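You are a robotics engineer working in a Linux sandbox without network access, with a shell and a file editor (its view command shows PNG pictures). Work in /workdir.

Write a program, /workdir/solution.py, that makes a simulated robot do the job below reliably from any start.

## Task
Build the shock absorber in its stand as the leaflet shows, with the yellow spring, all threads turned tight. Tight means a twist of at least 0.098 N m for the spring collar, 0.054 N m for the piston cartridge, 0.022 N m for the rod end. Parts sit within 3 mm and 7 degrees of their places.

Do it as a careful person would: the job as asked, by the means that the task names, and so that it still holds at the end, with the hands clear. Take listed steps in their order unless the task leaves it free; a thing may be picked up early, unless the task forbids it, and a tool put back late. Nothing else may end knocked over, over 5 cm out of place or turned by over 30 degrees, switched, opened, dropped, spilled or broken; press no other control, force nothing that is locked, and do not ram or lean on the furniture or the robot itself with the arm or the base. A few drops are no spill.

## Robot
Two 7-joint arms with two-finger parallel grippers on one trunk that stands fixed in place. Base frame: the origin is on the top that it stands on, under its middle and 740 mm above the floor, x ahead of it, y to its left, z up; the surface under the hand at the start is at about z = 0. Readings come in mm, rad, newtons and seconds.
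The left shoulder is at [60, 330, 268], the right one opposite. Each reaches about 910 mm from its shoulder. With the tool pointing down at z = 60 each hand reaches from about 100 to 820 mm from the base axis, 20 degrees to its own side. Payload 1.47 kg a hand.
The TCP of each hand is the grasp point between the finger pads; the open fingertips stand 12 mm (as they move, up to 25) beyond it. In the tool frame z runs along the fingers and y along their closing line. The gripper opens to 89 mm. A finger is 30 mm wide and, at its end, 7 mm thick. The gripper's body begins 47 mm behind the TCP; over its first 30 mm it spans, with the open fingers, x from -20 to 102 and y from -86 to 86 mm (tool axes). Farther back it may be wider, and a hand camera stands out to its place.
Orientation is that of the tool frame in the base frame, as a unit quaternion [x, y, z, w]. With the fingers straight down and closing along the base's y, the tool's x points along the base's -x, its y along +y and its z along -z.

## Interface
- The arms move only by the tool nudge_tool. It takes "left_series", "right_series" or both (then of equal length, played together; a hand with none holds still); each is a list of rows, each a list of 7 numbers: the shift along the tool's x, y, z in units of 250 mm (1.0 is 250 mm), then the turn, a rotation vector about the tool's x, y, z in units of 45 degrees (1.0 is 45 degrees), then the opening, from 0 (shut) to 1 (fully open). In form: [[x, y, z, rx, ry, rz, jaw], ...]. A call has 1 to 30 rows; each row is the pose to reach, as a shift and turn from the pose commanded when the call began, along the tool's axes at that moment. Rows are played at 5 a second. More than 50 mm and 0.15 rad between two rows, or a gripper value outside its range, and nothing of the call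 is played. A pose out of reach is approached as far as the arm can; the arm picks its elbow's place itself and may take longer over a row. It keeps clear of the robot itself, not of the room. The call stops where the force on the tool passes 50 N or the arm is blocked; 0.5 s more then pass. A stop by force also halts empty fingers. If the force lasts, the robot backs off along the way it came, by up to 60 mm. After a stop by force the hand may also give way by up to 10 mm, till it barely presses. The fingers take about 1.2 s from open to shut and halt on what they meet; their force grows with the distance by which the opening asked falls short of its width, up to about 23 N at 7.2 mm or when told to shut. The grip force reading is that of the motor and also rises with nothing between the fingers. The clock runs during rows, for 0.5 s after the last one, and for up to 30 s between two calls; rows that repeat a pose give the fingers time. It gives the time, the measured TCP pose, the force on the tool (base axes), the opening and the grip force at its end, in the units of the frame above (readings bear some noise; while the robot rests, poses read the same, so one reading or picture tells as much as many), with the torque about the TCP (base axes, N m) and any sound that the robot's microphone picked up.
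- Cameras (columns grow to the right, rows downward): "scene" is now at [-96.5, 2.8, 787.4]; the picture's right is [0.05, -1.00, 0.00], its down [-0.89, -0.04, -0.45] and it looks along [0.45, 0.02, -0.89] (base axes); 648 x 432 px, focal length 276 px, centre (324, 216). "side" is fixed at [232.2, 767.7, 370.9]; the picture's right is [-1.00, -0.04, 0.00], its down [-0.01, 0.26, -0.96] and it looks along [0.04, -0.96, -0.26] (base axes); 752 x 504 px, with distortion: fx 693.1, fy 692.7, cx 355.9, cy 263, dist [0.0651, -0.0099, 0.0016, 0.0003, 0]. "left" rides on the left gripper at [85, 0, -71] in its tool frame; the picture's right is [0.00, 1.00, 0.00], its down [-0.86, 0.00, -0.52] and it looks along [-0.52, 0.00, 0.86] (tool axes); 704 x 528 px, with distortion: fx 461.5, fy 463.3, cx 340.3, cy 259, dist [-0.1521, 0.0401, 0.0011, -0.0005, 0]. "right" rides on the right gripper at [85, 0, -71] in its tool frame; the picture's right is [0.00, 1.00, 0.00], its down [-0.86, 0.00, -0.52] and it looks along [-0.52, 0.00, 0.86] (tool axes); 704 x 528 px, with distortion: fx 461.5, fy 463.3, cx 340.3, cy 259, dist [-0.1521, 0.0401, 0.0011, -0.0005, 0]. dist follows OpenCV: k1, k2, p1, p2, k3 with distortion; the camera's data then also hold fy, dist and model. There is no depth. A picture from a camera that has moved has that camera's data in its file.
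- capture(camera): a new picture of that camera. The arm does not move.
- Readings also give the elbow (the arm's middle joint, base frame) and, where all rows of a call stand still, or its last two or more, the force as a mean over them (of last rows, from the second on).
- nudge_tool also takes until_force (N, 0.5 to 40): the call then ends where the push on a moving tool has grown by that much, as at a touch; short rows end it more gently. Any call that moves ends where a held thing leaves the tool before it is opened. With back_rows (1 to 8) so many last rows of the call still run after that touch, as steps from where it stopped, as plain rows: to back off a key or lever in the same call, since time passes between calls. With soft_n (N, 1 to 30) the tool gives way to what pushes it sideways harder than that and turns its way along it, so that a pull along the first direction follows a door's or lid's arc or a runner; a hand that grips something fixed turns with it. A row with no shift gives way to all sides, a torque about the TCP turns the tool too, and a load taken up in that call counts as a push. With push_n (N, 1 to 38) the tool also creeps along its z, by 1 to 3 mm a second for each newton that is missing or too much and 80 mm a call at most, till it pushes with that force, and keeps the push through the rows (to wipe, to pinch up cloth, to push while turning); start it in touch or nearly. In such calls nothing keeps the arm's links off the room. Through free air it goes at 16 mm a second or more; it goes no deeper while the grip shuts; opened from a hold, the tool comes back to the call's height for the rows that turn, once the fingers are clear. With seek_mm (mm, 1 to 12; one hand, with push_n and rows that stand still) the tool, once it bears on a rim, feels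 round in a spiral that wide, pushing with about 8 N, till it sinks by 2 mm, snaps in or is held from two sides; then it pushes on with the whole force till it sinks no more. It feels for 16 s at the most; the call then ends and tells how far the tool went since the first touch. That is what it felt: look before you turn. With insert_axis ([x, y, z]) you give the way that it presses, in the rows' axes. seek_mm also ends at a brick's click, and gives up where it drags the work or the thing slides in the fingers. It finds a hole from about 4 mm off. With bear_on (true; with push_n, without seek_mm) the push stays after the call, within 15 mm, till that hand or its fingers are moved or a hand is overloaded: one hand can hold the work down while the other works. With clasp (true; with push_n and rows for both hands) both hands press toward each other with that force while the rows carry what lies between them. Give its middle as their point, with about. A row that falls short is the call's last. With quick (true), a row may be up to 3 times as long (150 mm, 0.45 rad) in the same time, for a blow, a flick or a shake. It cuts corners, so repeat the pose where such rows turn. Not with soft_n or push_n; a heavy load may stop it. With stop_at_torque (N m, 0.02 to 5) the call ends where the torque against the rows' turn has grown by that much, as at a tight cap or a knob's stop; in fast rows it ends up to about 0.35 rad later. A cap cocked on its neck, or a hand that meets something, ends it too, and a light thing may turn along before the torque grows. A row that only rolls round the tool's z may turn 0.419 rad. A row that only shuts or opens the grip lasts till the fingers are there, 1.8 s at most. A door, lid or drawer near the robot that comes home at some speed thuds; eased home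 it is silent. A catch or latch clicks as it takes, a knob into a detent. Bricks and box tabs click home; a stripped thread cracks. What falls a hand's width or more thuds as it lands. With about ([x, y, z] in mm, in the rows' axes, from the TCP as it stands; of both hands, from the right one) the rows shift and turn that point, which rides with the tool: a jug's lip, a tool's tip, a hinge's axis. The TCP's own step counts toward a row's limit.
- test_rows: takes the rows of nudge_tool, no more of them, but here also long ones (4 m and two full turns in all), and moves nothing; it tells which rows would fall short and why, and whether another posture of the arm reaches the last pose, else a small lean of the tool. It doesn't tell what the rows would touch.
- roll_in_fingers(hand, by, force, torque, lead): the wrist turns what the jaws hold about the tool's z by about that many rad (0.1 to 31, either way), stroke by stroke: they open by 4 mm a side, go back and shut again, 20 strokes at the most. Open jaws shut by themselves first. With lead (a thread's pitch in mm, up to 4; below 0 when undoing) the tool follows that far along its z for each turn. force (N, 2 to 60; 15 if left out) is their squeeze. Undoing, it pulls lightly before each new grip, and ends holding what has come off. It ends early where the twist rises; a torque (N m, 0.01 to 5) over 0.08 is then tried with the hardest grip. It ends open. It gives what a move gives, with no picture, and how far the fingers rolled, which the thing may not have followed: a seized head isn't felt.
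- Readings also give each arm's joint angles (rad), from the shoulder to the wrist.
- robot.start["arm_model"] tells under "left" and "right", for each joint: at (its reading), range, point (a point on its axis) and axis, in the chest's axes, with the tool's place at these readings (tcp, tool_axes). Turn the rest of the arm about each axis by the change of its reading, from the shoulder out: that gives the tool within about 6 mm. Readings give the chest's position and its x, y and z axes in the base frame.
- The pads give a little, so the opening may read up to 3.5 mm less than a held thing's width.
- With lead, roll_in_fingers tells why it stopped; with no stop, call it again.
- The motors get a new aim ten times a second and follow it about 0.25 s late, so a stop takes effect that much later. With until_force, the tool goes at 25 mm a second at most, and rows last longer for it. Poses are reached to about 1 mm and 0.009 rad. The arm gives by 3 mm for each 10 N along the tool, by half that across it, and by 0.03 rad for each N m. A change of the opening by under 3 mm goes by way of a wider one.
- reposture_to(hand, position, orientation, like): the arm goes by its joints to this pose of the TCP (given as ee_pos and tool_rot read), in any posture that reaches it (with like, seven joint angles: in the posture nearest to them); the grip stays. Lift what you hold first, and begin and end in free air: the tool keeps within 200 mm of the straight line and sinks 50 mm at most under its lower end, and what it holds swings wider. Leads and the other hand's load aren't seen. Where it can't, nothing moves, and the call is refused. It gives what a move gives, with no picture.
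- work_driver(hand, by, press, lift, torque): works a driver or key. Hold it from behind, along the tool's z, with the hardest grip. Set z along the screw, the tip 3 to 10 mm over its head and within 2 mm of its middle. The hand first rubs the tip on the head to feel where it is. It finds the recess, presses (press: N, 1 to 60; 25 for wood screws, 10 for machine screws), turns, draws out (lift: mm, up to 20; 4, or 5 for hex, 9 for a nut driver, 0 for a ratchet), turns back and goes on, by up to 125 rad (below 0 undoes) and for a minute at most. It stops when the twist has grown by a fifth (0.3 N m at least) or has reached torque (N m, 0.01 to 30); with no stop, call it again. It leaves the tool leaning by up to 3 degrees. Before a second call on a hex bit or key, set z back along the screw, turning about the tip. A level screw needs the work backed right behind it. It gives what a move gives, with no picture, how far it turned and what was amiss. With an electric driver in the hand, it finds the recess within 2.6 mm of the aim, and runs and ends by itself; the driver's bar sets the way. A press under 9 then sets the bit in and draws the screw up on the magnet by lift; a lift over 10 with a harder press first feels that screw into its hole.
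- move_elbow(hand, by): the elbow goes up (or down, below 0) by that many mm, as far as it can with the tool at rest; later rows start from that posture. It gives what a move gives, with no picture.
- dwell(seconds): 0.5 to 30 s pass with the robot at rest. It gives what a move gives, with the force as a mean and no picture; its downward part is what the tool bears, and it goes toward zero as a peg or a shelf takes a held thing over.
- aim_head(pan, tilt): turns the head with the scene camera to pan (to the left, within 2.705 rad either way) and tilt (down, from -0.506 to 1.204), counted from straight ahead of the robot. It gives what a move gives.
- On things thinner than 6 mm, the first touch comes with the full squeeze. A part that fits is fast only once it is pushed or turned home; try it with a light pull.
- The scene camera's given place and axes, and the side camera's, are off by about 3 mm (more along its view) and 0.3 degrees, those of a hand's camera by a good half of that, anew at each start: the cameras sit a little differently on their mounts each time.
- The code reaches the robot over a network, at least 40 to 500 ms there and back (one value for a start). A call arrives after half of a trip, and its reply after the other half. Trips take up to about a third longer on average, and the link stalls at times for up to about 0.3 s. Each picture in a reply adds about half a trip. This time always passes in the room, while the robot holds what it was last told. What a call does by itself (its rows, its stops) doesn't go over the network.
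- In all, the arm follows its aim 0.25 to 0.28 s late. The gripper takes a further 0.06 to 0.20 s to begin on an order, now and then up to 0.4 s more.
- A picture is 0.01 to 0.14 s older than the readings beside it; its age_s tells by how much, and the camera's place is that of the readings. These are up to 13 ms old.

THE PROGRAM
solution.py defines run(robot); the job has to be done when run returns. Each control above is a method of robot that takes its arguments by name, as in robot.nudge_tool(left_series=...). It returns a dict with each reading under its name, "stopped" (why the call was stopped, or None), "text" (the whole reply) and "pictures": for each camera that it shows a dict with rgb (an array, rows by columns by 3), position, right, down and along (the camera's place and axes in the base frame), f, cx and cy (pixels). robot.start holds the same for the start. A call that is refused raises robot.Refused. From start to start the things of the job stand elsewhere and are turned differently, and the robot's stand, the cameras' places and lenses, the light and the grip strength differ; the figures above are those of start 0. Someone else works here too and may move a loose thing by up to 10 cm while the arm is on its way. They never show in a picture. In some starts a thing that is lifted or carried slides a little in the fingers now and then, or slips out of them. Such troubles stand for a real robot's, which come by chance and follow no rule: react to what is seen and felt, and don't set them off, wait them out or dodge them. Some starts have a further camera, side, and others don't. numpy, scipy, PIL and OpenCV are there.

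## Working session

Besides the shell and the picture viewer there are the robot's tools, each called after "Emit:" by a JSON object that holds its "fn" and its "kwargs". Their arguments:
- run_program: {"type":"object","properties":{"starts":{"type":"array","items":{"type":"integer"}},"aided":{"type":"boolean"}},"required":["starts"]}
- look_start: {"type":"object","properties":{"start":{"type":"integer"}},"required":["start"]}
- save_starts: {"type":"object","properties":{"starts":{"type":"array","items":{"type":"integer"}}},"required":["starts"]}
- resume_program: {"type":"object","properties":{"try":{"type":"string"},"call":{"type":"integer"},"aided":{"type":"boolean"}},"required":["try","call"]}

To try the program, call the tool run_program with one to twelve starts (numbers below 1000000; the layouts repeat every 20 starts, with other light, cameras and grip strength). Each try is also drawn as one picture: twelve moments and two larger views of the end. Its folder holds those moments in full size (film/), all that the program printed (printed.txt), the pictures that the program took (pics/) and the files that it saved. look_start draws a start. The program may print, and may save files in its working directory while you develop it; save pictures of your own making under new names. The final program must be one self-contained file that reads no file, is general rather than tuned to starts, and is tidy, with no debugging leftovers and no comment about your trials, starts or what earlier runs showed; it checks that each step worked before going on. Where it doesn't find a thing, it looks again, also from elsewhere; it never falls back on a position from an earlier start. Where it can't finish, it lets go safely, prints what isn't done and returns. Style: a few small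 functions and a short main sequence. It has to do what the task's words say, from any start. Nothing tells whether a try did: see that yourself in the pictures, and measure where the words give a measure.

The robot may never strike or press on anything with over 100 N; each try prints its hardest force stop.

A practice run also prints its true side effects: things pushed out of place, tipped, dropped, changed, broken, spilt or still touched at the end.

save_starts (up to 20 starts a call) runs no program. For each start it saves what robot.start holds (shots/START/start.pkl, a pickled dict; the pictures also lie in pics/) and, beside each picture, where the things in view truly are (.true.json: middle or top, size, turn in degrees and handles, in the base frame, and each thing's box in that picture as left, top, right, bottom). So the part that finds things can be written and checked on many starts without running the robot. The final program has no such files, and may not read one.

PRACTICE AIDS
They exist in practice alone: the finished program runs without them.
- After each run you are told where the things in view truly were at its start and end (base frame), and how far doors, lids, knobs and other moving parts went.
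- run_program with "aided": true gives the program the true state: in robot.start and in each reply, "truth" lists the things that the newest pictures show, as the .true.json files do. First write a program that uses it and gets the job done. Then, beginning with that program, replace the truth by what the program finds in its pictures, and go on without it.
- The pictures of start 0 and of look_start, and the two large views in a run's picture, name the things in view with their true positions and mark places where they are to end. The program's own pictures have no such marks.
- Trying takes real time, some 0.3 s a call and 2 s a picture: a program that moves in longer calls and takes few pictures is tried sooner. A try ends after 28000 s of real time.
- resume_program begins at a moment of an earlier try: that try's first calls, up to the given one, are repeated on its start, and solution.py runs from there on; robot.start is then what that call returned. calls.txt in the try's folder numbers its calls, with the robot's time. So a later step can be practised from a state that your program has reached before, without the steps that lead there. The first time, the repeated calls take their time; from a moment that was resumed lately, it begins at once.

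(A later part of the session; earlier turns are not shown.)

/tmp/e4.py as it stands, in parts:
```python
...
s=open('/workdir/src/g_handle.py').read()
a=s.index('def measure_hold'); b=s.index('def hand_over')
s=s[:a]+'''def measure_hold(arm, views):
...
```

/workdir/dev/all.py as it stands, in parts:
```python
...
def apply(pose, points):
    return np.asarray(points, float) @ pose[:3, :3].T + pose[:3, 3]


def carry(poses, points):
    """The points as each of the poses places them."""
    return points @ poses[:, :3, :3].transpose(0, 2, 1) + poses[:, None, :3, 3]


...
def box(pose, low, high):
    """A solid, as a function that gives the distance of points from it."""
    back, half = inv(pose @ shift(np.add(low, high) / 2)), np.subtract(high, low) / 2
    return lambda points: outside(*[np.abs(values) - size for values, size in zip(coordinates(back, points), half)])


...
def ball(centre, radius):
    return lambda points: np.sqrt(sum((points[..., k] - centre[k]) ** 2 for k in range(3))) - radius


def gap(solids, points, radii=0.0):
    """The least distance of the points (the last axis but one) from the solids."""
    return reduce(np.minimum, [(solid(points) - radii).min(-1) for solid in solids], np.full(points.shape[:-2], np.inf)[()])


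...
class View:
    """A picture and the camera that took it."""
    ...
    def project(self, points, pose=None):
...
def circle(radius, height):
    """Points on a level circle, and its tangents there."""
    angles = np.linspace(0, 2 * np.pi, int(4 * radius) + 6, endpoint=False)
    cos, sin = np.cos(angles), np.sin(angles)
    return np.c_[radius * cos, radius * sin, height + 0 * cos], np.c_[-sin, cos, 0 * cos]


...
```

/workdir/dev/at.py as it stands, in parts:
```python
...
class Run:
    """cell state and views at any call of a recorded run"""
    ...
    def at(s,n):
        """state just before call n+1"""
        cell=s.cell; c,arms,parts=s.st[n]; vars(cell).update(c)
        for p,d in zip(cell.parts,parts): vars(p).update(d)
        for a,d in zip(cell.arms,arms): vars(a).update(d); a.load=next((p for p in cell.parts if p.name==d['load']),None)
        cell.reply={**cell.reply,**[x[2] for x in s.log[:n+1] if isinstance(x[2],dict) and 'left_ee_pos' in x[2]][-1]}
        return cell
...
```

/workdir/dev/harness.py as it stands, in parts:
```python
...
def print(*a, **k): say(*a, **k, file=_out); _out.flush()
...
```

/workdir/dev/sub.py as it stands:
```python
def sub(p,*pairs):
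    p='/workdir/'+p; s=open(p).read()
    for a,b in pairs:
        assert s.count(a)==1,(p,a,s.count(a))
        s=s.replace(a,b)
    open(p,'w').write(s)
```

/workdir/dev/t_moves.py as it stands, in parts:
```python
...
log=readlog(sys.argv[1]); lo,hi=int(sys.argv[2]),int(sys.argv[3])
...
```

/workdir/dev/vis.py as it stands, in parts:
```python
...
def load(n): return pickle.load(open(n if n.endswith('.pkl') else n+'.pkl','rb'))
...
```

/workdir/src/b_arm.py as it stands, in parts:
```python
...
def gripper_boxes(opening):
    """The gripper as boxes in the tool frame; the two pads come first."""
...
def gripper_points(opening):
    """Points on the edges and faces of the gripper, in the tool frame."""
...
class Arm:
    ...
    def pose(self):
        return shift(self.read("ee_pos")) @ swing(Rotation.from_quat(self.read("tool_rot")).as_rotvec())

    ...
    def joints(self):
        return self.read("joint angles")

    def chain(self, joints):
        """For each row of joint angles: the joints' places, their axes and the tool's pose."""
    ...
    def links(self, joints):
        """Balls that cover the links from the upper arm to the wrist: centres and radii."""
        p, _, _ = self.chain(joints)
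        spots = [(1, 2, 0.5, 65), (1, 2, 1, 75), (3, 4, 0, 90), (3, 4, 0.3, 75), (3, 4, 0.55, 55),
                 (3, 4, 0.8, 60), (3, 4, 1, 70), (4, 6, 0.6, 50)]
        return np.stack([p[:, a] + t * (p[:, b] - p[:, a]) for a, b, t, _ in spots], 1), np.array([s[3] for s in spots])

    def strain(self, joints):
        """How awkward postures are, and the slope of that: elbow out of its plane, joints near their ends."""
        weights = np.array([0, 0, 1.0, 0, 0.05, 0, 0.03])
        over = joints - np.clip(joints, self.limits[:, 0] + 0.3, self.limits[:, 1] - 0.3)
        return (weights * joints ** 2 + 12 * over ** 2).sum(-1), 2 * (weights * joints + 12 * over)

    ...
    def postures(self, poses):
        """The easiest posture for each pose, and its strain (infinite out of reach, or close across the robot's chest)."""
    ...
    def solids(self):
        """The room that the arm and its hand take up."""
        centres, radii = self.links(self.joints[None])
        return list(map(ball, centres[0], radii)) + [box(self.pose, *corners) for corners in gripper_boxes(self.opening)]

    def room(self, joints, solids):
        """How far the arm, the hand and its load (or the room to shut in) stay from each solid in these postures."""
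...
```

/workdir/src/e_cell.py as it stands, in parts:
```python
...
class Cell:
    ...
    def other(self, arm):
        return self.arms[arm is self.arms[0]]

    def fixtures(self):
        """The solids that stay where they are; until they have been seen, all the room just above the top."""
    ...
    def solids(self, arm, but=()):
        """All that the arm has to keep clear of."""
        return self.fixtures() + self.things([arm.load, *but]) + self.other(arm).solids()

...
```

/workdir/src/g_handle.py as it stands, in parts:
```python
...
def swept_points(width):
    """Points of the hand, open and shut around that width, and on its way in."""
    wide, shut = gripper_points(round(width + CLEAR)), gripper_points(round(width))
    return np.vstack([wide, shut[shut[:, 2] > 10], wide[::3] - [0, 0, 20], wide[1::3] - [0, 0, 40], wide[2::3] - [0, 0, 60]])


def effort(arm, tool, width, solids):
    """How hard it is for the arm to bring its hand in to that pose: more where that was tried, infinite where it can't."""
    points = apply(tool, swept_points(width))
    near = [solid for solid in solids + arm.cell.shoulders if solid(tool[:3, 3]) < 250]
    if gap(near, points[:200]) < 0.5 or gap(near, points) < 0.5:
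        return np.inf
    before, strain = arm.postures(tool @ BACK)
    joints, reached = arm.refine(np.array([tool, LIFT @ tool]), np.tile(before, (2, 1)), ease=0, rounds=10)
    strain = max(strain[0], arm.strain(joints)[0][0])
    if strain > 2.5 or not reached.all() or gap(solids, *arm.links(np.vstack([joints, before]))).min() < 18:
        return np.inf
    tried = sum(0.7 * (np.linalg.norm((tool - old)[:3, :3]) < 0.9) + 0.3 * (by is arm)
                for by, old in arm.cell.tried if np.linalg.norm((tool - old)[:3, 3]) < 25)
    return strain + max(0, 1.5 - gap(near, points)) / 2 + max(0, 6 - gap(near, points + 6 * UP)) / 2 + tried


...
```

```bash
cd /workdir/dev; cat t_moves.py; OMP_NUM_THREADS=1 python t_moves.py 033_start84 432 462; sed -n '/===== spring cup/,/===== rod end/p' ../runs/033_start84/out.txt | cut -c1-200 | head -40
```

```text
from tk import *
import builtins
log=readlog(sys.argv[1]); lo,hi=int(sys.argv[2]),int(sys.argv[3])
last=None
for k,(n,kw,r) in enumerate(log):
    if isinstance(r,dict) and 'left_ee_pos' in r:
        if lo<=k<=hi:
            if n=='nudge_tool':
                side='left' if 'left_series' in kw else 'right'; rows=np.array(kw[side+'_series'])
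                R=Rotation.from_quat(last[side+'_tool_rot']).as_matrix()
                builtins.print(k,side,len(rows),'cmd',R@rows[-1,:3]*250,'got',np.subtract(r[side+'_ee_pos'],last[side+'_ee_pos']),'dq',np.int32(np.round(1000*np.subtract(r[side+'_joint angles'],last[side+'_joint angles']))),'Fz',r[side+'_ft_force'][2],'STOP' if r['stopped'] else '')
            else: builtins.print(k,n,kw.get('hand',''),np.round(kw.get('position',[])), r[kw['hand']+'_joint angles'] if 'hand' in kw else '')
        last=r
    elif lo<=k<=hi: builtins.print(k,n,kw.get('hand',kw.get('camera')),np.round(kw.get('position',[])),np.round(kw.get('like',[]),2),r if isinstance(r,str) else '')
432 left 2 cmd [0. 0. 0.] got [0.  0.1 0. ] dq [0 0 0 0 0 0 0] Fz 0.1 
433 left 3 cmd [-0.58  0.2  60.  ] got [ 0.4  1.3 60.5] dq [-17 -86  19 -69  31 153 -24] Fz -0.3 
434 left 2 cmd [-0.  0. -0.] got [ 0.   0.1 -0.4] dq [0 0 0 0 0 0 0] Fz -0.2 
435 reposture_to left [ 242. -121.  164.] [1.009, 0.019, 0.291, 2.288, -0.583, 0.7, -1.672]
436 left 2 cmd [-0.  0. -0.] got [ 0.4  0.  -0.2] dq [ 0  2  0  0  2  0 -4] Fz -0.4 
437 capture left [] [] 
438 reposture_to left [ 255. -193.  149.] [1.391, 0.845, 0.017, 1.077, -0.433, 1.761, -0.646]
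439 left 2 cmd [0. 0. 0.] got [0.1 0.2 0.2] dq [ 0 -2  2  2  0  0 -3] Fz 0.3 
440 capture left [] [] 
441 reposture_to left [340. 380. 400.] [-0.105, -0.618, -0.047, 2.094, -0.024, 1.66, -0.644]
442 reposture_to left [ 324. -169.  164.] [1.03, 0.761, 0.014, 1.1, 0.093, 1.682, 0.248]
443 left 2 cmd [ 0. -0.  0.] got [-0.1  0.   0.1] dq [0 0 0 0 0 2 0] Fz 0.5 
444 capture left [] [] 
445 left 2 cmd [ 0. -0.  0.] got [0.1 0.  0. ] dq [0 0 0 0 0 0 0] Fz 0.0 
446 reposture_to left [293. -19. 303.] [0.944, 0.152, 0.0, 1.614, 0.065, 1.785, 0.157]
447 reposture_to left [ 198. -220.   84.] [1.237, 0.806, 0.016, 1.264, 0.176, 1.457, 0.412]
448 left 2 cmd [-0.  0.  0.] got [ 0.7 -0.1  0.4] dq [ 0 -5  0  7  2 -7 -2] Fz -0.4 
449 capture left [] [] 
450 reposture_to left [ 197. -179.  208.] [1.208, 0.188, 0.065, 1.876, 0.105, 1.054, -1.4]
451 reposture_to left [ 160. -187.   98.] [1.196, 0.176, 0.065, 1.948, 0.202, 0.988, -1.304]
452 reposture_to left [ 187. -175.  260.] [1.18, 0.117, 0.073, 1.822, 0.188, 1.168, -1.272]
453 reposture_to left [ 160. -187.   98.] [ 1.33  0.33  0.02  2.02  0.14  0.76 -1.37] it found no way there; nothing moved
454 left 5 cmd [ -26.81  -12.03 -161.77] got [ -8.1  -5.  -46.5] dq [   9   45   21   77  -19 -119  -25] Fz -0.2 
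455 reposture_to left [ 188. -175.  274.] [1.164, 0.113, 0.096, 1.789, 0.162, 1.208, -1.293]
456 reposture_to left [ 179. -180.  260.] [1.175, 0.129, 0.106, 1.81, 0.161, 1.169, -1.278]
457 reposture_to left [ 160. -187.   98.] [1.356, 0.335, -0.01, 2.014, 0.154, 0.77, -1.375]
458 left 2 cmd [-0.  0. -0.] got [0. 0. 0.] dq [ 0 -2  0  2  0 -2  0] Fz -0.1 
459 capture left [] [] 
460 reposture_to left [ 166. -184.  158.] [ 1.32  0.24  0.01  1.96  0.13  0.92 -1.36] it found no way there; nothing moved
461 left 3 cmd [ 5.96  2.92 59.41] got [ 1.   1.1 15.5] dq [ -3 -28   0  -7  -7  37   3] Fz 0.1 
462 reposture_to left [ 167. -183.  173.] [ 1.32  0.22  0.01  1.95  0.12  0.96 -1.36] it found no way there; nothing moved
===== spring cup 444 1103.4
REFUSED reposture_to it found no way there; nothing moved
REFUSED reposture_to it found no way there; nothing moved
REFUSED reposture_to it found no way there; nothing moved
REFUSED reposture_to it found no way there; nothing moved
REFUSED reposture_to it found no way there; nothing moved
REFUSED reposture_to it found no way there; nothing moved
REFUSED reposture_to it found no way there; nothing moved
REFUSED reposture_to it found no way there; nothing moved
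REFUSED reposture_to it found no way there; nothing moved
REFUSED reposture_to it found no way there; nothing moved
REFUSED reposture_to it found no way there; nothing moved
REFUSED reposture_to it found no way there; nothing moved
REFUSED reposture_to it found no way there; nothing moved
REFUSED reposture_to it found no way there; nothing moved
REFUSED reposture_to it found no way there; nothing moved
REFUSED reposture_to it found no way there; nothing moved
REFUSED reposture_to it found no way there; nothing moved
close spring cup 1.54 [162.5, -185.6, -0.1] 0 None
approach spring cup left pitch 0 lean 0 in tool [ 0.    0.   26.15] 27.8 0.88
last look 0.68 0.83 [ 0.1   0.15 -0.  ]
[506] closed left t 1202.4 [162.2, -186.0, 26.2] F [-0.2, -0.7, 0.2] T [0.01, 0.01, 0.02] w 27.3 28.1 
hold spring cup 3 [0.47, 0.25, 0.42, 0.38] [ 0.45  0.1  -0.35] [ 0.   -0.02 -0.  ]
axis [0.51, 0.51, 0.52] [ 0.01 -0.31 20.02] [  1.24  -0.94 139.61]
[523] above left t 1238.3 [290.6, -135.3, 168.4] F [0.3, 0.7, -0.1] T [-0.02, 0.0, 0.04] w 27.3 28.4 
[ -0.22  -0.13 142.49]
[524] entered left t 1241.2 [290.6, -134.8, 160.1] F [0.5, 0.2, 0.0] T [0.0, 0.0, -0.02] w 27.3 27.9 
[ -0.13   0.33 134.18]
[525] upright left t 1242.5 [289.7, -133.6, 160.0] F [0.3, -0.1, -0.2] T [0.02, 0.02, -0.02] w 27.3 27.8 
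[526] low left t 1244.6 [289.8, -134.1, 149.5] F [-0.4, -0.3, 0.7] T [0.01, 0.0, -0.02] w 27.3 27.7 
[  0.49  -0.07 123.59] 121.0
[527] low left t 1246.8 [289.3, -133.9, 147.3] F [-0.2, -0.4, 1.1] T [-0.06, 0.04, 0.02] w 27.3 27.8 stopped in row 6 (left hand): the force on the tool changed by as much as was asked; the c
[ -0.02   0.08 121.39] 121.0
axis [0.49, 0.46, 0.42] [-0.29 -0.26 20.02] [ -0.16   8.57 139.3 ]
inspect spring cup 3 [(0.66, 121.2), (0.66, 121.1), (0.19, 128.6), (0.05, 136.3)] [  0.17  -0.33 121.15] None
===== rod end 540 1269.3
```

```bash
cd /workdir/dev; OMP_NUM_THREADS=1 python t_moves.py 033_start84 462 507 | cut -c1-170; cat > t_blk.py <<'EOF'
from at import *
import builtins
R=Run('033_start84')
for n in (450,451,453,454,457,461):
    r=R.log[n][2]
    if isinstance(r,str): continue
    cell=R.at(n); a,b=cell.arms
    builtins.print(n,r['left_ee_pos'],r['left_ft_force'],r['right_ft_force'],r['right_ee_pos'],r['right_joint angles'],r['stopped'],[l for l in r['text'].split('\n') if not l.startswith(('left', 'right', 'clock', 'chest', 'head'))])
    builtins.print('   room',a.room(a.joints[None],b.solids()[:8])[:,0].round(0), 'right links', b.links(b.joints[None])[0][0].round(0).tolist())
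    builtins.print('   left chain',a.chain(a.joints[None])[0][0].round(0).tolist())
    builtins.print('   right chain',b.chain(b.joints[None])[0][0].round(0).tolist())
    builtins.print('   tool',a.pose[:3].round(2).tolist())
EOF
OMP_NUM_THREADS=1 python t_blk.py
```

```text
462 reposture_to left [ 167. -183.  173.] [ 1.32  0.22  0.01  1.95  0.12  0.96 -1.36] it found no way there; nothing moved
463 left 3 cmd [ 5.64  3.02 59.66] got [ 0.   0.  -0.2] dq [ 0  0  0 -2  0  0  0] Fz -0.4 
464 reposture_to left [ 167. -183.  173.] [ 1.32  0.22  0.01  1.95  0.12  0.96 -1.36] it found no way there; nothing moved
465 left 3 cmd [ 5.64  3.02 59.66] got [0. 0. 0.] dq [0 0 0 0 0 0 0] Fz 0.4 
466 reposture_to left [ 167. -183.  173.] [ 1.32  0.22  0.01  1.95  0.12  0.96 -1.36] it found no way there; nothing moved
467 left 3 cmd [ 5.64  3.02 59.66] got [0. 0. 0.] dq [0 0 0 0 0 0 0] Fz -0.6 
468 reposture_to left [ 167. -183.  173.] [ 1.32  0.22  0.01  1.95  0.12  0.96 -1.36] it found no way there; nothing moved
469 left 3 cmd [ 5.64  3.02 59.66] got [0. 0. 0.] dq [0 0 0 0 0 0 0] Fz 0.7 
470 reposture_to left [ 167. -183.  173.] [ 1.32  0.22  0.01  1.95  0.12  0.96 -1.36] it found no way there; nothing moved
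471 left 3 cmd [ 5.64  3.02 59.66] got [0. 0. 0.] dq [0 0 0 0 0 0 0] Fz 0.1 
472 reposture_to left [ 167. -183.  173.] [ 1.32  0.22  0.01  1.95  0.12  0.96 -1.36] it found no way there; nothing moved
473 left 3 cmd [ 5.64  3.02 59.66] got [0. 0. 0.] dq [0 0 0 0 0 0 0] Fz -0.4 
474 reposture_to left [ 167. -183.  173.] [ 1.32  0.22  0.01  1.95  0.12  0.96 -1.36] it found no way there; nothing moved
475 left 3 cmd [ 5.64  3.02 59.66] got [0. 0. 0.] dq [0 0 0 0 0 0 0] Fz 0.0 
476 reposture_to left [ 167. -183.  173.] [ 1.32  0.22  0.01  1.95  0.12  0.96 -1.36] it found no way there; nothing moved
477 left 3 cmd [ 5.64  3.02 59.66] got [0. 0. 0.] dq [0 0 0 0 0 0 0] Fz -0.3 
478 reposture_to left [ 167. -183.  173.] [ 1.32  0.22  0.01  1.95  0.12  0.96 -1.36] it found no way there; nothing moved
479 left 3 cmd [ 5.64  3.02 59.66] got [0. 0. 0.] dq [0 0 0 0 0 0 0] Fz 0.4 
480 reposture_to left [ 167. -183.  173.] [ 1.32  0.22  0.01  1.95  0.12  0.96 -1.36] it found no way there; nothing moved
481 left 3 cmd [ 5.64  3.02 59.66] got [0. 0. 0.] dq [0 0 0 0 0 0 0] Fz -0.4 
482 reposture_to left [ 167. -183.  173.] [ 1.32  0.22  0.01  1.95  0.12  0.96 -1.36] it found no way there; nothing moved
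483 left 3 cmd [ 5.64  3.02 59.66] got [0. 0. 0.] dq [0 0 0 0 0 0 0] Fz 0.2 
484 reposture_to left [ 167. -183.  173.] [ 1.32  0.22  0.01  1.95  0.12  0.96 -1.36] it found no way there; nothing moved
485 left 3 cmd [ 5.64  3.02 59.66] got [0. 0. 0.] dq [0 0 0 0 0 0 0] Fz 0.3 
486 reposture_to left [ 167. -183.  173.] [ 1.32  0.22  0.01  1.95  0.12  0.96 -1.36] it found no way there; nothing moved
487 left 3 cmd [ 5.64  3.02 59.66] got [0. 0. 0.] dq [0 0 0 0 0 0 0] Fz -0.1 
488 reposture_to left [ 167. -183.  173.] [ 1.32  0.22  0.01  1.95  0.12  0.96 -1.36] it found no way there; nothing moved
489 left 3 cmd [ 5.64  3.02 59.66] got [0. 0. 0.] dq [0 0 0 0 0 0 0] Fz -0.8 
490 reposture_to left [ 167. -183.  173.] [ 1.32  0.22  0.01  1.95  0.12  0.96 -1.36] it found no way there; nothing moved
491 left 3 cmd [ 5.64  3.02 59.66] got [0. 0. 0.] dq [0 0 0 0 0 0 0] Fz 0.6 
492 reposture_to left [ 150. -138.  260.] [1.492, -0.267, -0.099, 2.374, -0.098, 0.621, -2.993]
493 reposture_to left [ 150. -138.   84.] [1.208, 0.124, 0.113, 2.552, -0.431, 0.051, -2.707]
494 left 2 cmd [ 0. -0.  0.] got [ 0.  -0.2  0.4] dq [-2  0  0  0  2  0 -2] Fz -0.7 
495 capture left [] [] 
496 left 2 cmd [ 0. -0.  0.] got [0. 0. 0.] dq [0 0 0 0 0 0 0] Fz 0.5 
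497 reposture_to left [ 143. -114.  139.] [1.471, -0.117, -0.103, 2.632, -0.216, 0.206, -2.88]
498 reposture_to left [ 162. -186.   86.] [1.361, 0.367, 0.014, 1.997, -0.009, 0.778, 0.592]
499 left 2 cmd [-0. -0.  0.] got [-0.1  0.1 -0.1] dq [ 0  0  0  0  0  0 -2] Fz 0.9 
500 capture left [] [] 
501 left 3 cmd [  0.04   0.09 -46.55] got [ -1.5  -0.9 -47.1] dq [  -3   96    5   15   -7 -110    9] Fz 0.7 
502 left 2 cmd [0.72 0.36 0.33] got [1.1 0.9 0.1] dq [-2 -4  0  4  0 -1 -4] Fz -0.6 
503 left 5 cmd [ -0.72  -0.37 -13.78] got [  0.1  -1.2 -13. ] dq [  0  31   0  -4  -1 -26   2] Fz 0.1 
504 left 2 cmd [-0.    0.55 -0.  ] got [-0.2  1.7  0.3] dq [ 0 -5  0  7  0 -4  0] Fz 0.0 
505 left 2 cmd [ 0.12 -0.47 -0.18] got [-0.1 -1.2 -0.2] dq [ 0  4  2 -5  0  2  0] Fz -0.5 
506 left 2 cmd [-0.  0. -0.] got [0. 0. 0.] dq [0 0 0 0 0 0 0] Fz 0.2 
507 left 9 cmd [-0.05 -0.11 60.  ] got [ 0.1  0.  59.7] dq [  -9 -121    9  -19    0  139    0] Fz -0.1 
450 [197.4, -179.0, 207.5] [-0.6, 0.5, -0.3] [-0.1, -0.2, 0.0] [340.2, -380.2, 400.0] [-0.091, -0.613, -0.054, 2.089, -0.031, 1.663, -1.705] None []
   room [111. 222. 185. 158. 167. 177. 195. 204.  44.] right links [[-24.0, -322.0, 388.0], [-108.0, -314.0, 508.0], [-66.0, -321.0, 538.0], [34.0, -336.0, 571.0], [116.0, -348.0, 598.0], [199.0, -360.0, 625.0], [265.0, -370.0, 647.0], [310.0, -376.0, 589.0]]
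   left chain [[60.0, 330.0, 268.0], [60.0, 330.0, 268.0], [79.0, 279.0, 556.0], [94.0, 230.0, 546.0], [193.0, -94.0, 453.0], [193.0, -94.0, 453.0], [210.0, -171.0, 358.0]]
   right chain [[60.0, -330.0, 268.0], [60.0, -330.0, 268.0], [-108.0, -314.0, 508.0], [-66.0, -321.0, 538.0], [265.0, -370.0, 647.0], [265.0, -370.0, 647.0], [340.0, -380.0, 550.0]]
   tool [[-0.86, -0.5, -0.09, 197.4], [-0.5, 0.87, -0.06, -179.0], [0.11, -0.0, -0.99, 207.5]]
451 [187.2, -175.3, 191.7] [0.2, -0.5, -2.3] [-0.1, 0.5, -1.2] [340.3, -380.2, 399.9] [-0.091, -0.613, -0.054, 2.089, -0.031, 1.663, -1.705] stopped (left hand): the arm was blocked (arm near the other arm); the commanded pose is now the measured one ['the right upper arm leant on something, up to 10 N', 'stops so far: 1', 'stopped (left hand): the arm was blocked (arm near the other arm); the commanded pose is now the measured one']
   room [116. 231. 198. 174. 186. 196. 214. 221.  44.] right links [[-24.0, -322.0, 388.0], [-108.0, -314.0, 508.0], [-66.0, -321.0, 538.0], [34.0, -336.0, 571.0], [116.0, -348.0, 598.0], [199.0, -360.0, 625.0], [265.0, -370.0, 647.0], [310.0, -376.0, 589.0]]
   left chain [[60.0, 330.0, 268.0], [60.0, 330.0, 268.0], [79.0, 282.0, 557.0], [94.0, 233.0, 548.0], [195.0, -83.0, 434.0], [195.0, -83.0, 434.0], [210.0, -162.0, 340.0]]
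   right chain [[60.0, -330.0, 268.0], [60.0, -330.0, 268.0], [-108.0, -314.0, 508.0], [-66.0, -321.0, 538.0], [265.0, -370.0, 647.0], [265.0, -370.0, 647.0], [340.0, -380.0, 550.0]]
   tool [[-0.76, -0.63, -0.16, 187.2], [-0.63, 0.77, -0.09, -175.3], [0.18, 0.03, -0.98, 191.7]]
454 [179.4, -179.6, 214.5] [-0.9, 0.0, -0.2] [-0.1, -0.3, 0.7] [340.2, -380.1, 400.0] [-0.091, -0.613, -0.054, 2.089, -0.031, 1.663, -1.705] None ['stops so far: 1']
   room [ 99. 209. 183. 158. 169. 180. 199. 209.  35.] right links [[-24.0, -322.0, 388.0], [-108.0, -314.0, 508.0], [-66.0, -321.0, 538.0], [34.0, -336.0, 571.0], [116.0, -348.0, 598.0], [199.0, -360.0, 625.0], [265.0, -370.0, 647.0], [310.0, -376.0, 589.0]]
   left chain [[60.0, 330.0, 268.0], [60.0, 330.0, 268.0], [78.0, 286.0, 557.0], [92.0, 237.0, 549.0], [187.0, -88.0, 456.0], [187.0, -88.0, 456.0], [201.0, -167.0, 363.0]]
   right chain [[60.0, -330.0, 268.0], [60.0, -330.0, 268.0], [-108.0, -314.0, 508.0], [-66.0, -321.0, 538.0], [265.0, -370.0, 647.0], [265.0, -370.0, 647.0], [340.0, -380.0, 550.0]]
   tool [[-0.79, -0.6, -0.14, 179.4], [-0.59, 0.8, -0.08, -179.6], [0.16, 0.02, -0.99, 214.5]]
457 [160.4, -187.0, 98.0] [-0.4, -0.8, 0.1] [0.2, 0.2, 0.2] [340.2, -380.3, 400.0] [-0.091, -0.613, -0.054, 2.089, -0.031, 1.663, -1.705] None ['stops so far: 1']
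   room [144. 223. 199. 194. 222. 244. 269. 268.  21.] right links [[-24.0, -322.0, 388.0], [-108.0, -314.0, 508.0], [-66.0, -321.0, 538.0], [34.0, -336.0, 571.0], [116.0, -348.0, 598.0], [199.0, -360.0, 625.0], [265.0, -370.0, 647.0], [310.0, -376.0, 589.0]]
   left chain [[60.0, 330.0, 268.0], [60.0, 330.0, 268.0], [80.0, 236.0, 545.0], [92.0, 188.0, 528.0], [158.0, -103.0, 342.0], [158.0, -103.0, 342.0], [174.0, -180.0, 247.0]]
   right chain [[60.0, -330.0, 268.0], [60.0, -330.0, 268.0], [-108.0, -314.0, 508.0], [-66.0, -321.0, 538.0], [265.0, -370.0, 647.0], [265.0, -370.0, 647.0], [340.0, -380.0, 550.0]]
   tool [[-0.86, -0.5, -0.09, 160.4], [-0.5, 0.86, -0.05, -187.0], [0.11, 0.0, -0.99, 98.0]]
461 [161.4, -185.9, 113.5] [-0.2, 0.0, 0.1] [-0.4, 0.9, 0.4] [340.3, -380.1, 400.0] [-0.091, -0.613, -0.054, 2.089, -0.031, 1.663, -1.705] None ['stops so far: 1']
   room [143. 219. 193. 186. 212. 235. 259. 260.  23.] right links [[-24.0, -322.0, 388.0], [-108.0, -314.0, 508.0], [-66.0, -321.0, 538.0], [34.0, -336.0, 571.0], [116.0, -348.0, 598.0], [199.0, -360.0, 625.0], [265.0, -370.0, 647.0], [310.0, -376.0, 589.0]]
   left chain [[60.0, 330.0, 268.0], [60.0, 330.0, 268.0], [79.0, 244.0, 548.0], [90.0, 196.0, 532.0], [159.0, -101.0, 357.0], [159.0, -101.0, 357.0], [175.0, -178.0, 262.0]]
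   right chain [[60.0, -330.0, 268.0], [60.0, -330.0, 268.0], [-108.0, -314.0, 508.0], [-66.0, -321.0, 538.0], [265.0, -370.0, 647.0], [265.0, -370.0, 647.0], [340.0, -380.0, 550.0]]
   tool [[-0.86, -0.5, -0.09, 161.4], [-0.5, 0.86, -0.05, -185.9], [0.11, 0.0, -0.99, 113.5]]
```

```bash
cd /workdir/dev; cat tk.py | head -60; cat > t_sh.py <<'EOF'
from at import *
import builtins
R=Run('033_start84')
k=[k for k in R.caps if R.log[k][1]['camera']=='scene'][0]
cell=R.at(k); pic=dict(R.log[k][2]['pictures']['scene']); pic['rgb']=cv2.imdecode(pic['rgb'],1)
v=View(pic); S=3
im=cv2.resize(pic['rgb'],None,fx=S,fy=S,interpolation=cv2.INTER_CUBIC)
for a in cell.arms:
    p,ax,_=a.chain(a.joints[None]); p,ax=p[0],ax[0]
    builtins.print(a.side,ax.round(2).tolist())
    for t in range(-120,121,20):
        q=v.project((p[1]+t*ax[1])[None])[0]*S
        cv2.circle(im,tuple(np.int32(q)),3,(255,0,0) if t>0 else (0,0,255),-1)
    for c,r in zip(*[x[0] if x.ndim>1 else x for x in a.links(a.joints[None])]):
        pass
cv2.imwrite('m.png',cv2.resize(im[:,:,::-1],None,fx=0.75,fy=0.75,interpolation=cv2.INTER_AREA))
EOF
OMP_NUM_THREADS=1 python t_sh.py; grep -l "leant" ../runs/0[23]*/log.pkl
```

```text
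import pickle,sys,time,glob,json
src=''.join(open(f).read() for f in sorted(glob.glob('/workdir/src/*.py')))
exec(compile(src,'/workdir/dev/all.py','exec')); open('/workdir/dev/all.py','w').write(src)
np.set_printoptions(suppress=True,precision=2,linewidth=200,legacy='1.25')
def true(cell,part): return ''
def state(*a): pass
def start(s): return pickle.load(open(f'/workdir/shots/{s}/start.pkl','rb'))
def truth(s):
    th={}
    for f in glob.glob(f'/workdir/shots/{s}/pics/*.true.json'):
        for t in json.load(open(f))['things']: th[t['name']]=t
    return th
def save(f,ims,cols=None):
    cols=cols or len(ims); h=max(i.shape[0] for i in ims); w=max(i.shape[1] for i in ims)
    M=np.zeros((h*((len(ims)+cols-1)//cols),w*cols,3),np.uint8)
    for k,i in enumerate(ims):
        if i.ndim==2: i=np.dstack([i]*3)
        M[(k//cols)*h:(k//cols)*h+i.shape[0],(k%cols)*w:(k%cols)*w+i.shape[1]]=np.clip(i,0,255)
    cv2.imwrite(f,M[:,:,::-1])
def rundir(r):
    return sorted(glob.glob('/workdir/runs/*'),key=lambda p:(int(p.split('/')[-1].split('_')[0]),p))[-1] if r=='-' else sorted(glob.glob(f'/workdir/runs/{r}*'))[0]
def readlog(r):
    out=[]; f=open(rundir(r)+'/log.pkl','rb')
    while True:
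        try: out.append(pickle.load(f))
        except EOFError: return out
def decode(r):
    if not isinstance(r,dict): return r
    r=dict(r); r['pictures']={c:{**p,'rgb':cv2.imdecode(p['rgb'],1)} for c,p in r['pictures'].items()}; return r
class Stub:
    class Refused(Exception): pass
    def __init__(s,r): s.start=r
def logcell(log):
    return Cell(Stub(decode(log[0][2])))
def logview(cell,log,k):
    name,kw,r=log[k]; last=[x[2] for x in log[:k] if isinstance(x[2],dict) and 'left_ee_pos' in x[2]][-1]; cell.reply={**cell.reply,**last,**decode(r)}; c=kw['camera']
    for a in cell.arms: a.opening=a.read('grip_width')
    v=View(cell.reply['pictures'][c],{a.side:a for a in cell.arms}.get(c)); v.k=k; return v
def logviews(cell,log,lo=0,hi=10**9):
    return [logview(cell,log,k) for k,(n,kw,r) in enumerate(log) if n=='capture' and lo<=k<=hi]
def logtruth(log,hi=10**9):
    th={}
    for n,kw,r in log[:hi]:
        if isinstance(r,dict):
            for t in r.get('truth') or []: th[t['name']]=t
    return th
def brief(r): return ''
def quiet(): globals()['print']=lambda *a,**k:None
left [[0.0, 0.0, -1.0], [-0.1, 1.0, 0.0], [0.57, 0.06, -0.82], [-0.14, 0.99, -0.03], [-0.99, -0.14, -0.09], [-0.14, 0.99, -0.0], [0.0, 0.0, 1.0]]
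right [[0.0, 0.0, 1.0], [0.09, 1.0, 0.0], [-0.58, 0.05, 0.82], [0.14, 0.99, 0.03], [0.99, -0.14, 0.09], [0.14, 0.99, -0.0], [0.0, -0.0, -1.0]]
../runs/033_start84/log.pkl
```

View /workdir/dev/m.png

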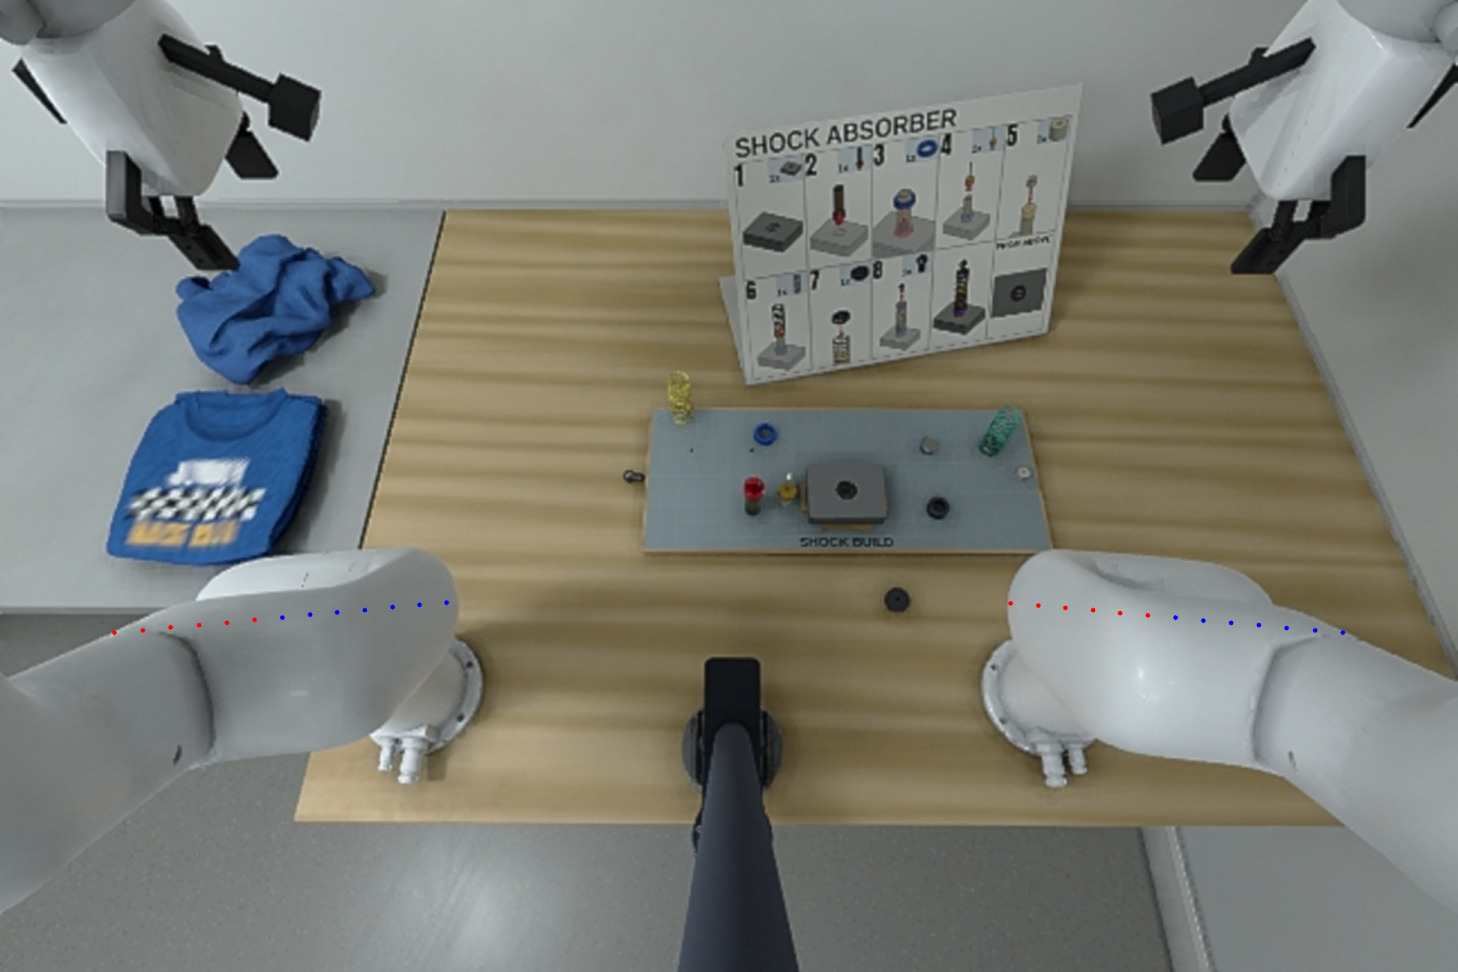

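```bash
cd /workdir; cp -r src /tmp/src_before_ctx9; cd dev; python - <<'EOF'
from sub import sub
sub('src/b_arm.py',
('''        """Balls that cover the links from the upper arm to the wrist: centres and radii."""
        p, _, _ = self.chain(joints)
        spots = [(1, 2, 0.5, 65), (1, 2, 1, 75), (3, 4, 0, 90), (3, 4, 0.3, 75), (3, 4, 0.55, 55),
                 (3, 4, 0.8, 60), (3, 4, 1, 70), (4, 6, 0.6, 50)]
        return np.stack([p[:, a] + t * (p[:, b] - p[:, a]) for a, b, t, _ in spots], 1), np.array([s[3] for s in spots])
''','''        """Balls that cover the links up to the wrist: centres and radii. The first two are the shoulder's housing."""
        p, axes, _ = self.chain(joints)
        spots = [(1, 2, 0, 66), (1, 2, 0.28, 62), (1, 2, 0.5, 65), (1, 2, 1, 75), (3, 4, 0, 90), (3, 4, 0.3, 75),
                 (3, 4, 0.55, 55), (3, 4, 0.8, 60), (3, 4, 1, 70), (4, 6, 0.6, 50)]
        centres = np.stack([p[:, a] + t * (p[:, b] - p[:, a]) for a, b, t, _ in spots], 1)
        centres[:, :2] -= self.sign * axes[:, 1:2] * [[55], [38]]
        return centres, np.array([spot[3] for spot in spots])
'''))
EOF
cat > t_ref.py <<'EOF'
from at import *
import builtins
rows=[]
for d in sorted(glob.glob('../runs/03[0-3]_start*')):
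    name=d.split('/')[-1]
    try: R=Run(name)
    except Exception as e: continue
    for n,(nm,kw,r) in enumerate(R.log):
        if nm!='reposture_to' or n-1 not in R.st or n<8: continue
        cell=R.at(n-1); a=cell.arms[kw['hand']=='right']; b=cell.other(a)
        J=np.linspace(a.joints,kw['like'],30)
        pts=carry(a.chain(J)[2],gripper_points(round(a.opening))[::2]); c,rad=a.links(J)
        own=(np.linalg.norm(pts[:,:,None]-c[:,None,:2],axis=-1)-rad[:2]).min((1,2))
        oth=gap(b.solids()[:2],pts); othl=gap(b.solids()[:2],c,rad)
        rest=np.minimum(gap(b.solids()[2:],pts),gap(b.solids()[2:],c,rad))
        pole=np.minimum(gap(cell.fixtures()[1:6],pts),gap(cell.fixtures()[1:6],c,rad))
        col=gap(cell.shoulders,pts)
        rows.append((name,n,isinstance(r,str),own.min(),oth.min(),othl.min(),rest.min(),pole.min(),col.min(),own[[0,-1]].min(),oth[[0,-1]].min(),tuple(np.round(kw['position']))))
pickle.dump(rows,open('/tmp/ref.pkl','wb'))
EOF
OMP_NUM_THREADS=1 timeout 560 python t_ref.py; python - <<'EOF'
import pickle,numpy as np
rows=pickle.load(open('/tmp/ref.pkl','rb'))
print(len(rows),sum(r[2] for r in rows))
seen=set()
print('own other otherlinks rest pole column | ends: own other')
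for r in rows:
    if r[2] and (r[0],r[-1]) not in seen:
        seen.add((r[0],r[-1])); print(r[0],r[1],np.round(r[3:11]).astype(int).tolist(),[int(x) for x in r[-1]])
for k,nm in [(3,'own'),(4,'other'),(5,'otherlinks')]:
    ok=np.array([r[k] for r in rows if not r[2]]); print(nm,'accepted lowest',np.sort(ok)[:25].round().astype(int).tolist())
EOF
```

```text
6084 92
own other otherlinks rest pole column | ends: own other
030_start44 384 [241, -26, 28, 86, 93, 16, 241, -26] [172, -220, 154]
030_start44 406 [382, 10, 44, 128, 108, 59, 382, 10] [165, -185, 158]
030_start53 87 [142, 246, 334, 312, 92, 140, 143, 306] [350, 0, 260]
030_start57 393 [249, -10, 70, 72, 45, 18, 249, -3] [151, -201, 187]
030_start58 500 [212, 75, 116, 37, 112, 99, 212, 75] [340, 380, 400]
031_start64 392 [241, -26, 28, 86, 93, 16, 241, -26] [172, -221, 153]
031_start64 415 [382, 8, 44, 127, 109, 58, 382, 9] [165, -186, 158]
031_start68 83 [136, 267, 390, 312, 135, 138, 138, 307] [350, 0, 260]
031_start69 85 [194, 238, 265, 284, 126, 210, 202, 238] [350, 0, 260]
032_start45 313 [375, 5, 50, 145, 105, 50, 375, 5] [132, -205, 136]
032_start45 342 [221, -35, 40, 104, 107, 25, 221, -35] [136, -212, 137]
032_start45 372 [221, -9, 32, 116, 102, 32, 221, -9] [136, -217, 136]
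032_start45 401 [221, -9, 31, 115, 102, 31, 221, -9] [136, -218, 136]
032_start47 85 [141, 246, 334, 312, 91, 138, 142, 307] [350, 0, 260]
032_start64 380 [366, -32, 48, 113, 102, 22, 366, -31] [165, -184, 158]
032_start73 84 [141, 246, 335, 311, 91, 138, 142, 307] [350, 0, 260]
032_start75 102 [162, 292, 352, 283, 164, 184, 162, 302] [289, -84, 260]
032_start76 83 [188, 213, 247, 294, 94, 196, 196, 213] [350, 0, 260]
032_start79 374 [220, -9, -3, 100, 81, 12, 220, -9] [173, -258, 86]
032_start79 379 [226, -9, 15, 88, 88, 12, 226, -9] [173, -258, 146]
033_start81 396 [398, 67, 159, 33, 126, 100, 398, 67] [246, -158, 268]
033_start81 406 [356, 5, 51, 120, 99, 62, 356, 5] [179, -163, 160]
033_start84 453 [357, -28, 48, 97, 101, 21, 357, 0] [160, -187, 98]
033_start84 460 [367, -32, 48, 114, 102, 22, 367, -31] [166, -184, 158]
033_start84 462 [364, -32, 52, 105, 108, 23, 364, -31] [167, -183, 173]
033_start85 332 [378, 4, 48, 144, 108, 48, 378, 4] [133, -206, 136]
033_start85 345 [364, -16, 28, 105, 96, 28, 364, 4] [236, -144, 260]
033_start85 346 [376, -6, 28, 121, 96, 35, 382, 4] [167, -188, 174]
033_start85 347 [376, -6, 28, 121, 96, 35, 376, 0] [140, -203, 136]
033_start85 348 [382, -3, 28, 131, 96, 35, 382, -1] [129, -209, 117]
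033_start85 350 [381, -1, 28, 135, 96, 35, 381, 0] [133, -205, 157]
033_start85 352 [383, -20, 28, 87, 96, 28, 383, 0] [120, -214, 260]
033_start87 85 [141, 246, 335, 311, 91, 138, 143, 306] [350, 0, 260]
own accepted lowest [6, 6, 10, 10, 11, 11, 11, 12, 19, 20, 21, 21, 21, 21, 21, 22, 22, 22, 22, 22, 22, 22, 22, 22, 23]
other accepted lowest [-32, -24, -24, -17, -17, -16, -16, -16, -16, -16, -15, -15, -15, -15, -14, -14, -14, -13, -13, -12, -12, -11, -10, -10, -10]
otherlinks accepted lowest [-3, -3, -2, 4, 6, 7, 7, 8, 9, 10, 10, 10, 10, 10, 10, 10, 11, 11, 11, 11, 12, 12, 12, 13, 13]
```

```bash
cd /workdir; cp /tmp/src_before_ctx9/b_arm.py src/b_arm.py; cd dev; python - <<'EOF'
from sub import sub
sub('src/b_arm.py',
('''    def strain(self, joints):''','''    def housing(self, joints):
        """The solids of the shoulder's housing in that posture; it stands out toward the robot's middle."""
        (pivots,), (axes,), _ = self.chain(joints[None])
        return [ball(pivots[1] + up * (pivots[2] - pivots[1]) - self.sign * inward * axes[1], radius)
                for up, inward, radius in [(0, 55, 68), (0.28, 38, 64)]]

    @cached_property
    def housing_at_rest(self):
        return self.housing(self.postures(self.rest)[0][0])

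    def strain(self, joints):'''),
('''        return list(map(ball, centres[0], radii)) + [box(self.pose, *corners) for corners in gripper_boxes(self.opening)]
''','''        hand = [box(self.pose, *corners) for corners in gripper_boxes(self.opening)]
        return self.housing(self.joints) + list(map(ball, centres[0], radii)) + hand
'''))
sub('src/g_handle.py',
('''    points = apply(tool, swept_points(width))
    near =''','''    points, solids = apply(tool, swept_points(width)), solids + arm.cell.other(arm).housing_at_rest
    near ='''))
EOF
cat t_plan2.py; cat t_mc.py; cat fake.py | head -60; ls /tmp/*.pkl /tmp/*.txt 2>/dev/null
```

```text
# plans for the real layouts
from prep import *
quiet()
for n in map(int,sys.argv[1:]):
    cell,vs,th=prepared(n)
    for arm in cell.arms:
        j,_=arm.postures(arm.rest); cell.reply[arm.side+'_joint angles']=j[0]; cell.reply[arm.side+'_ee_pos']=arm.rest[:3,3]; cell.reply[arm.side+'_tool_rot']=Rotation.from_matrix(arm.rest[:3,:3]).as_quat(); arm.aim=arm.rest
    f=f'/tmp/poses{n}.pkl'
    if not os.path.exists(f):
        for part in cell.parts:
            fs=search(cell,part,vs,th[part.name]['centre'][:2],(25,25)); fs=[x for x in fs if len(part.pieces)==1 or abs(angle(x[1][:3,2],UP)-th[part.name]['tilt'])<30] or fs; part.pose=fs[0][1]
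        pickle.dump([p.pose for p in cell.parts],open(f,'wb'))
    for p,P in zip(cell.parts,pickle.load(open(f,'rb'))): p.pose=shift(0,0,np.clip(-gap(cell.fixtures(),apply(P,p.cloud)),0,1))@P
    out=[]
    for part in cell.parts:
        try:
            arm,g=plan_grasp(cell,part); ho=np.isinf(putting_cost(cell,part,g)); o=inv(g.tool)@[0,0,np.mean([b[:2] for b in part.bands if b[2]==g.width][0]),1]
            s=f"{arm.side[0]} p{lean(g.tool):.0f} l{lean(part.pose@g.tool):.0f} x{o[0]:.0f} z{o[2]:.0f}{' HO' if ho else ''}"
            if ho:
                arm.load,arm.hold,arm.width=part,inv(g.tool),g.width
                class Got(Exception): pass
                def go(p): raise Got(p)
                arm.go=go
                try: hand_over(cell,arm)
                except Got as e:
                    tb=e.__traceback__.tb_next; L=tb.tb_frame.f_locals; s+=f" >w{L['grasp'].width:.0f} z{inv(L['grasp'].tool)[2,3]:.0f} l{lean(e.args[0]):.0f},{lean(L['pose']@L['grasp'].tool):.0f}"
                except Trouble: s+=' NOHO'
                arm.load=None
            else:
                arm.load,arm.hold,arm.width=part,inv(g.tool),g.width; arm.go=lambda p:None; arm.slide=lambda p:None
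                try: sp=over_stand(cell,arm); s+='' if part.round or abs(sp[0,0])>.99 else ' ASKEW'
                except Trouble: s+=' NOPUT'
                arm.load=None
        except Trouble as e: s='NONE'
        out.append(f'{s:21s}'); part.height=part.seat; part.pose=cell.stand@part.place; cell.tried.clear()
    print(f'{n:2d}','|'.join(out),flush=True)
# Monte Carlo: the other worker moves a part; is there a grasp and a route?
from prep import *
import builtins; P=builtins.print
quiet()
def to_pose(cell,arm,pose,j=None):
    j=arm.postures(pose)[0][0] if j is None else j; r=cell.reply
    r[arm.side+'_joint angles']=j; r[arm.side+'_ee_pos']=pose[:3,3]; r[arm.side+'_tool_rot']=Rotation.from_matrix(pose[:3,:3]).as_quat(); arm.aim=pose
def setup(n):
    cell,vs,th=prepared(n); cell.reply=dict(cell.reply)
    for a in cell.arms:
        a.slide=lambda p,a=a,**k:(to_pose(cell,a,p,a.refine(p[None],a.joints[None],ease=0)[0][0]),True)[1]
        a.swing_to=lambda p,j,a=a:(to_pose(cell,a,p,j),True)[1]
    return cell,pickle.load(open(f'/tmp/poses{n}.pkl','rb'))
def reset(cell,poses,i):
    for k,(p,Q) in enumerate(zip(cell.parts,poses)):
        p.height=p.seat if k<i else None; p.spin=0
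        p.pose=cell.stand@p.place if k<i else shift(0,0,np.clip(-gap(cell.fixtures(),apply(Q,p.cloud)),0,1))@Q
    for a in cell.arms: to_pose(cell,a,a.rest); a.opening=89.; a.load=None
    cell.tried.clear()
def moved(cell,part,rng):
    pose=part.pose
    if 8<angle(pose[:3,2],UP)%180<60 or 120<angle(pose[:3,2],UP)<172: pose=along(pose[:3,3],UP)
    for _ in range(200):
        a=rng.uniform(0,2*np.pi); d=rng.uniform(50,100); Q=shift(d*np.cos(a),d*np.sin(a),0)@pose
        c=apply(Q,part.cloud); on=(np.abs(apply(inv(cell.board),c)[:,:2])<(100,240)).all(1)
        if on.any() and not on.all(): continue
        Q=shift(0,0,9*on.all()+0.4-c[:,2].min())@Q; c=apply(Q,part.cloud)
        S=cell.fixtures(); S=S[1:6]+S[7:]+cell.shoulders+cell.things(but=[part])
        if gap(S,c)>2: return Q
def attempt(cell,part):
    msgs=[]
    for k in range(4):
        keep=part.pose.copy()
        try:
            arm,g=approach(cell,part); tool=part.pose@g.tool; arm.slide(tool); arm.load,arm.hold,arm.width,arm.opening=part,inv(g.tool),g.width,0
            arm.slide(LIFT@tool)
            try: arm.park()
            except Trouble: msgs.append('noback'); raise
            return msgs+['ok']
        except Trouble as e:
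            msgs.append('nograsp' if 'take' in str(e) else 'noroute'); part.pose=keep
            for a in cell.arms: to_pose(cell,a,a.rest); a.opening=89.; a.load=None
            if msgs[-1]=='nograsp': break
    return msgs
if __name__=='__main__':
    bad=[]; cnt=0
    for n in map(int,sys.argv[2:]):
        cell,poses=setup(n); rng=np.random.default_rng(n)
        for i in range(1,7):
            for rep in range(int(sys.argv[1])):
                reset(cell,poses,i); part=cell.parts[i]; Q=moved(cell,part,rng)
                if Q is None: continue
                part.pose=Q; t=time.time(); m=attempt(cell,part); cnt+=1
                if m!=['ok']: P(n,part.name,Q[:3,3].round(),'rel',apply(inv(cell.board),Q[:3,3])[:2].round(),'tilt',round(angle(Q[:3,2],UP)),m,round(time.time()-t),'s',flush=True); bad.append((n,i,Q,m))
    P(cnt,'cases',len(bad),'troubled',sum(m[-1]!='ok' for *_,m in bad),'failed'); pickle.dump(bad,open(f'/tmp/mcbad{sys.argv[2]}.pkl','wb'))
# kinematic stand-in robot for planner checks
from tk import *
class Fake:
    class Refused(Exception): pass
    def __init__(s,n):
        s.start=start(n); s.r=dict(s.start); s.t=0; s.verbose=True
    def setpose(s,h,P):
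        s.r[h+'_ee_pos']=P[:3,3].tolist(); s.r[h+'_tool_rot']=Rotation.from_matrix(P[:3,:3]).as_quat().tolist()
    def reposture_to(s,hand,position,orientation,like):
        d=np.abs(np.array(like)-s.r[hand+'_joint angles']).max(); s.t+=d/.5+.7
        if s.verbose: print('   go',hand,np.round(position),np.round(like,1),round(d,1))
        s.r[hand+'_ee_pos']=position; s.r[hand+'_tool_rot']=orientation; s.r[hand+'_joint angles']=like; s.r['clock']=s.t; return dict(s.r)
    def nudge_tool(s,left_series=None,right_series=None,**k):
        h='left' if left_series else 'right'; row=np.array((left_series or right_series)[-1])
        P=shift(s.r[h+'_ee_pos'])@swing(Rotation.from_quat(s.r[h+'_tool_rot']).as_rotvec())@shift(row[:3]*250)@swing(row[3:6]*np.pi/4)
        s.setpose(h,P); s.r[h+'_grip_width']=row[6]*89; s.t+=1
        arm=[a for a in s.cell.arms if a.side==h][0]; s.r[h+'_joint angles']=arm.refine(P[None],np.array([s.r[h+'_joint angles']]),0,12)[0][0].tolist()
        return dict(s.r)
    def aim_head(s,**k): return dict(s.r)
    def capture(s,camera): return dict(s.r)
/tmp/a.txt
/tmp/a1.txt
/tmp/a2.txt
/tmp/b.txt
/tmp/b0.txt
/tmp/b1.txt
/tmp/e0.txt
/tmp/e1.txt
/tmp/f1.txt
/tmp/f2.txt
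/tmp/mc0.txt
/tmp/mc1.txt
/tmp/mcbad0.pkl
/tmp/mcbad10.pkl
/tmp/p0.txt
/tmp/p1.txt
/tmp/p2.txt
/tmp/poses0.pkl
/tmp/poses1.pkl
/tmp/poses10.pkl
/tmp/poses11.pkl
/tmp/poses13.pkl
/tmp/poses14.pkl
/tmp/poses15.pkl
/tmp/poses16.pkl
/tmp/poses17.pkl
/tmp/poses18.pkl
/tmp/poses19.pkl
/tmp/poses2.pkl
/tmp/poses3.pkl
/tmp/poses4.pkl
/tmp/poses5.pkl
/tmp/poses6.pkl
/tmp/poses7.pkl
/tmp/poses8.pkl
/tmp/poses9.pkl
/tmp/prep0.pkl
/tmp/prep1.pkl
/tmp/prep10.pkl
/tmp/prep11.pkl
/tmp/prep13.pkl
/tmp/prep14.pkl
/tmp/prep15.pkl
/tmp/prep16.pkl
/tmp/prep17.pkl
/tmp/prep18.pkl
/tmp/prep19.pkl
/tmp/prep2.pkl
/tmp/prep3.pkl
/tmp/prep4.pkl
/tmp/prep5.pkl
/tmp/prep6.pkl
/tmp/prep7.pkl
/tmp/prep8.pkl
/tmp/prep9.pkl
/tmp/r10.txt
/tmp/r14.txt
/tmp/r4.txt
/tmp/ref.pkl
/tmp/refs.pkl
/tmp/rep.pkl
```

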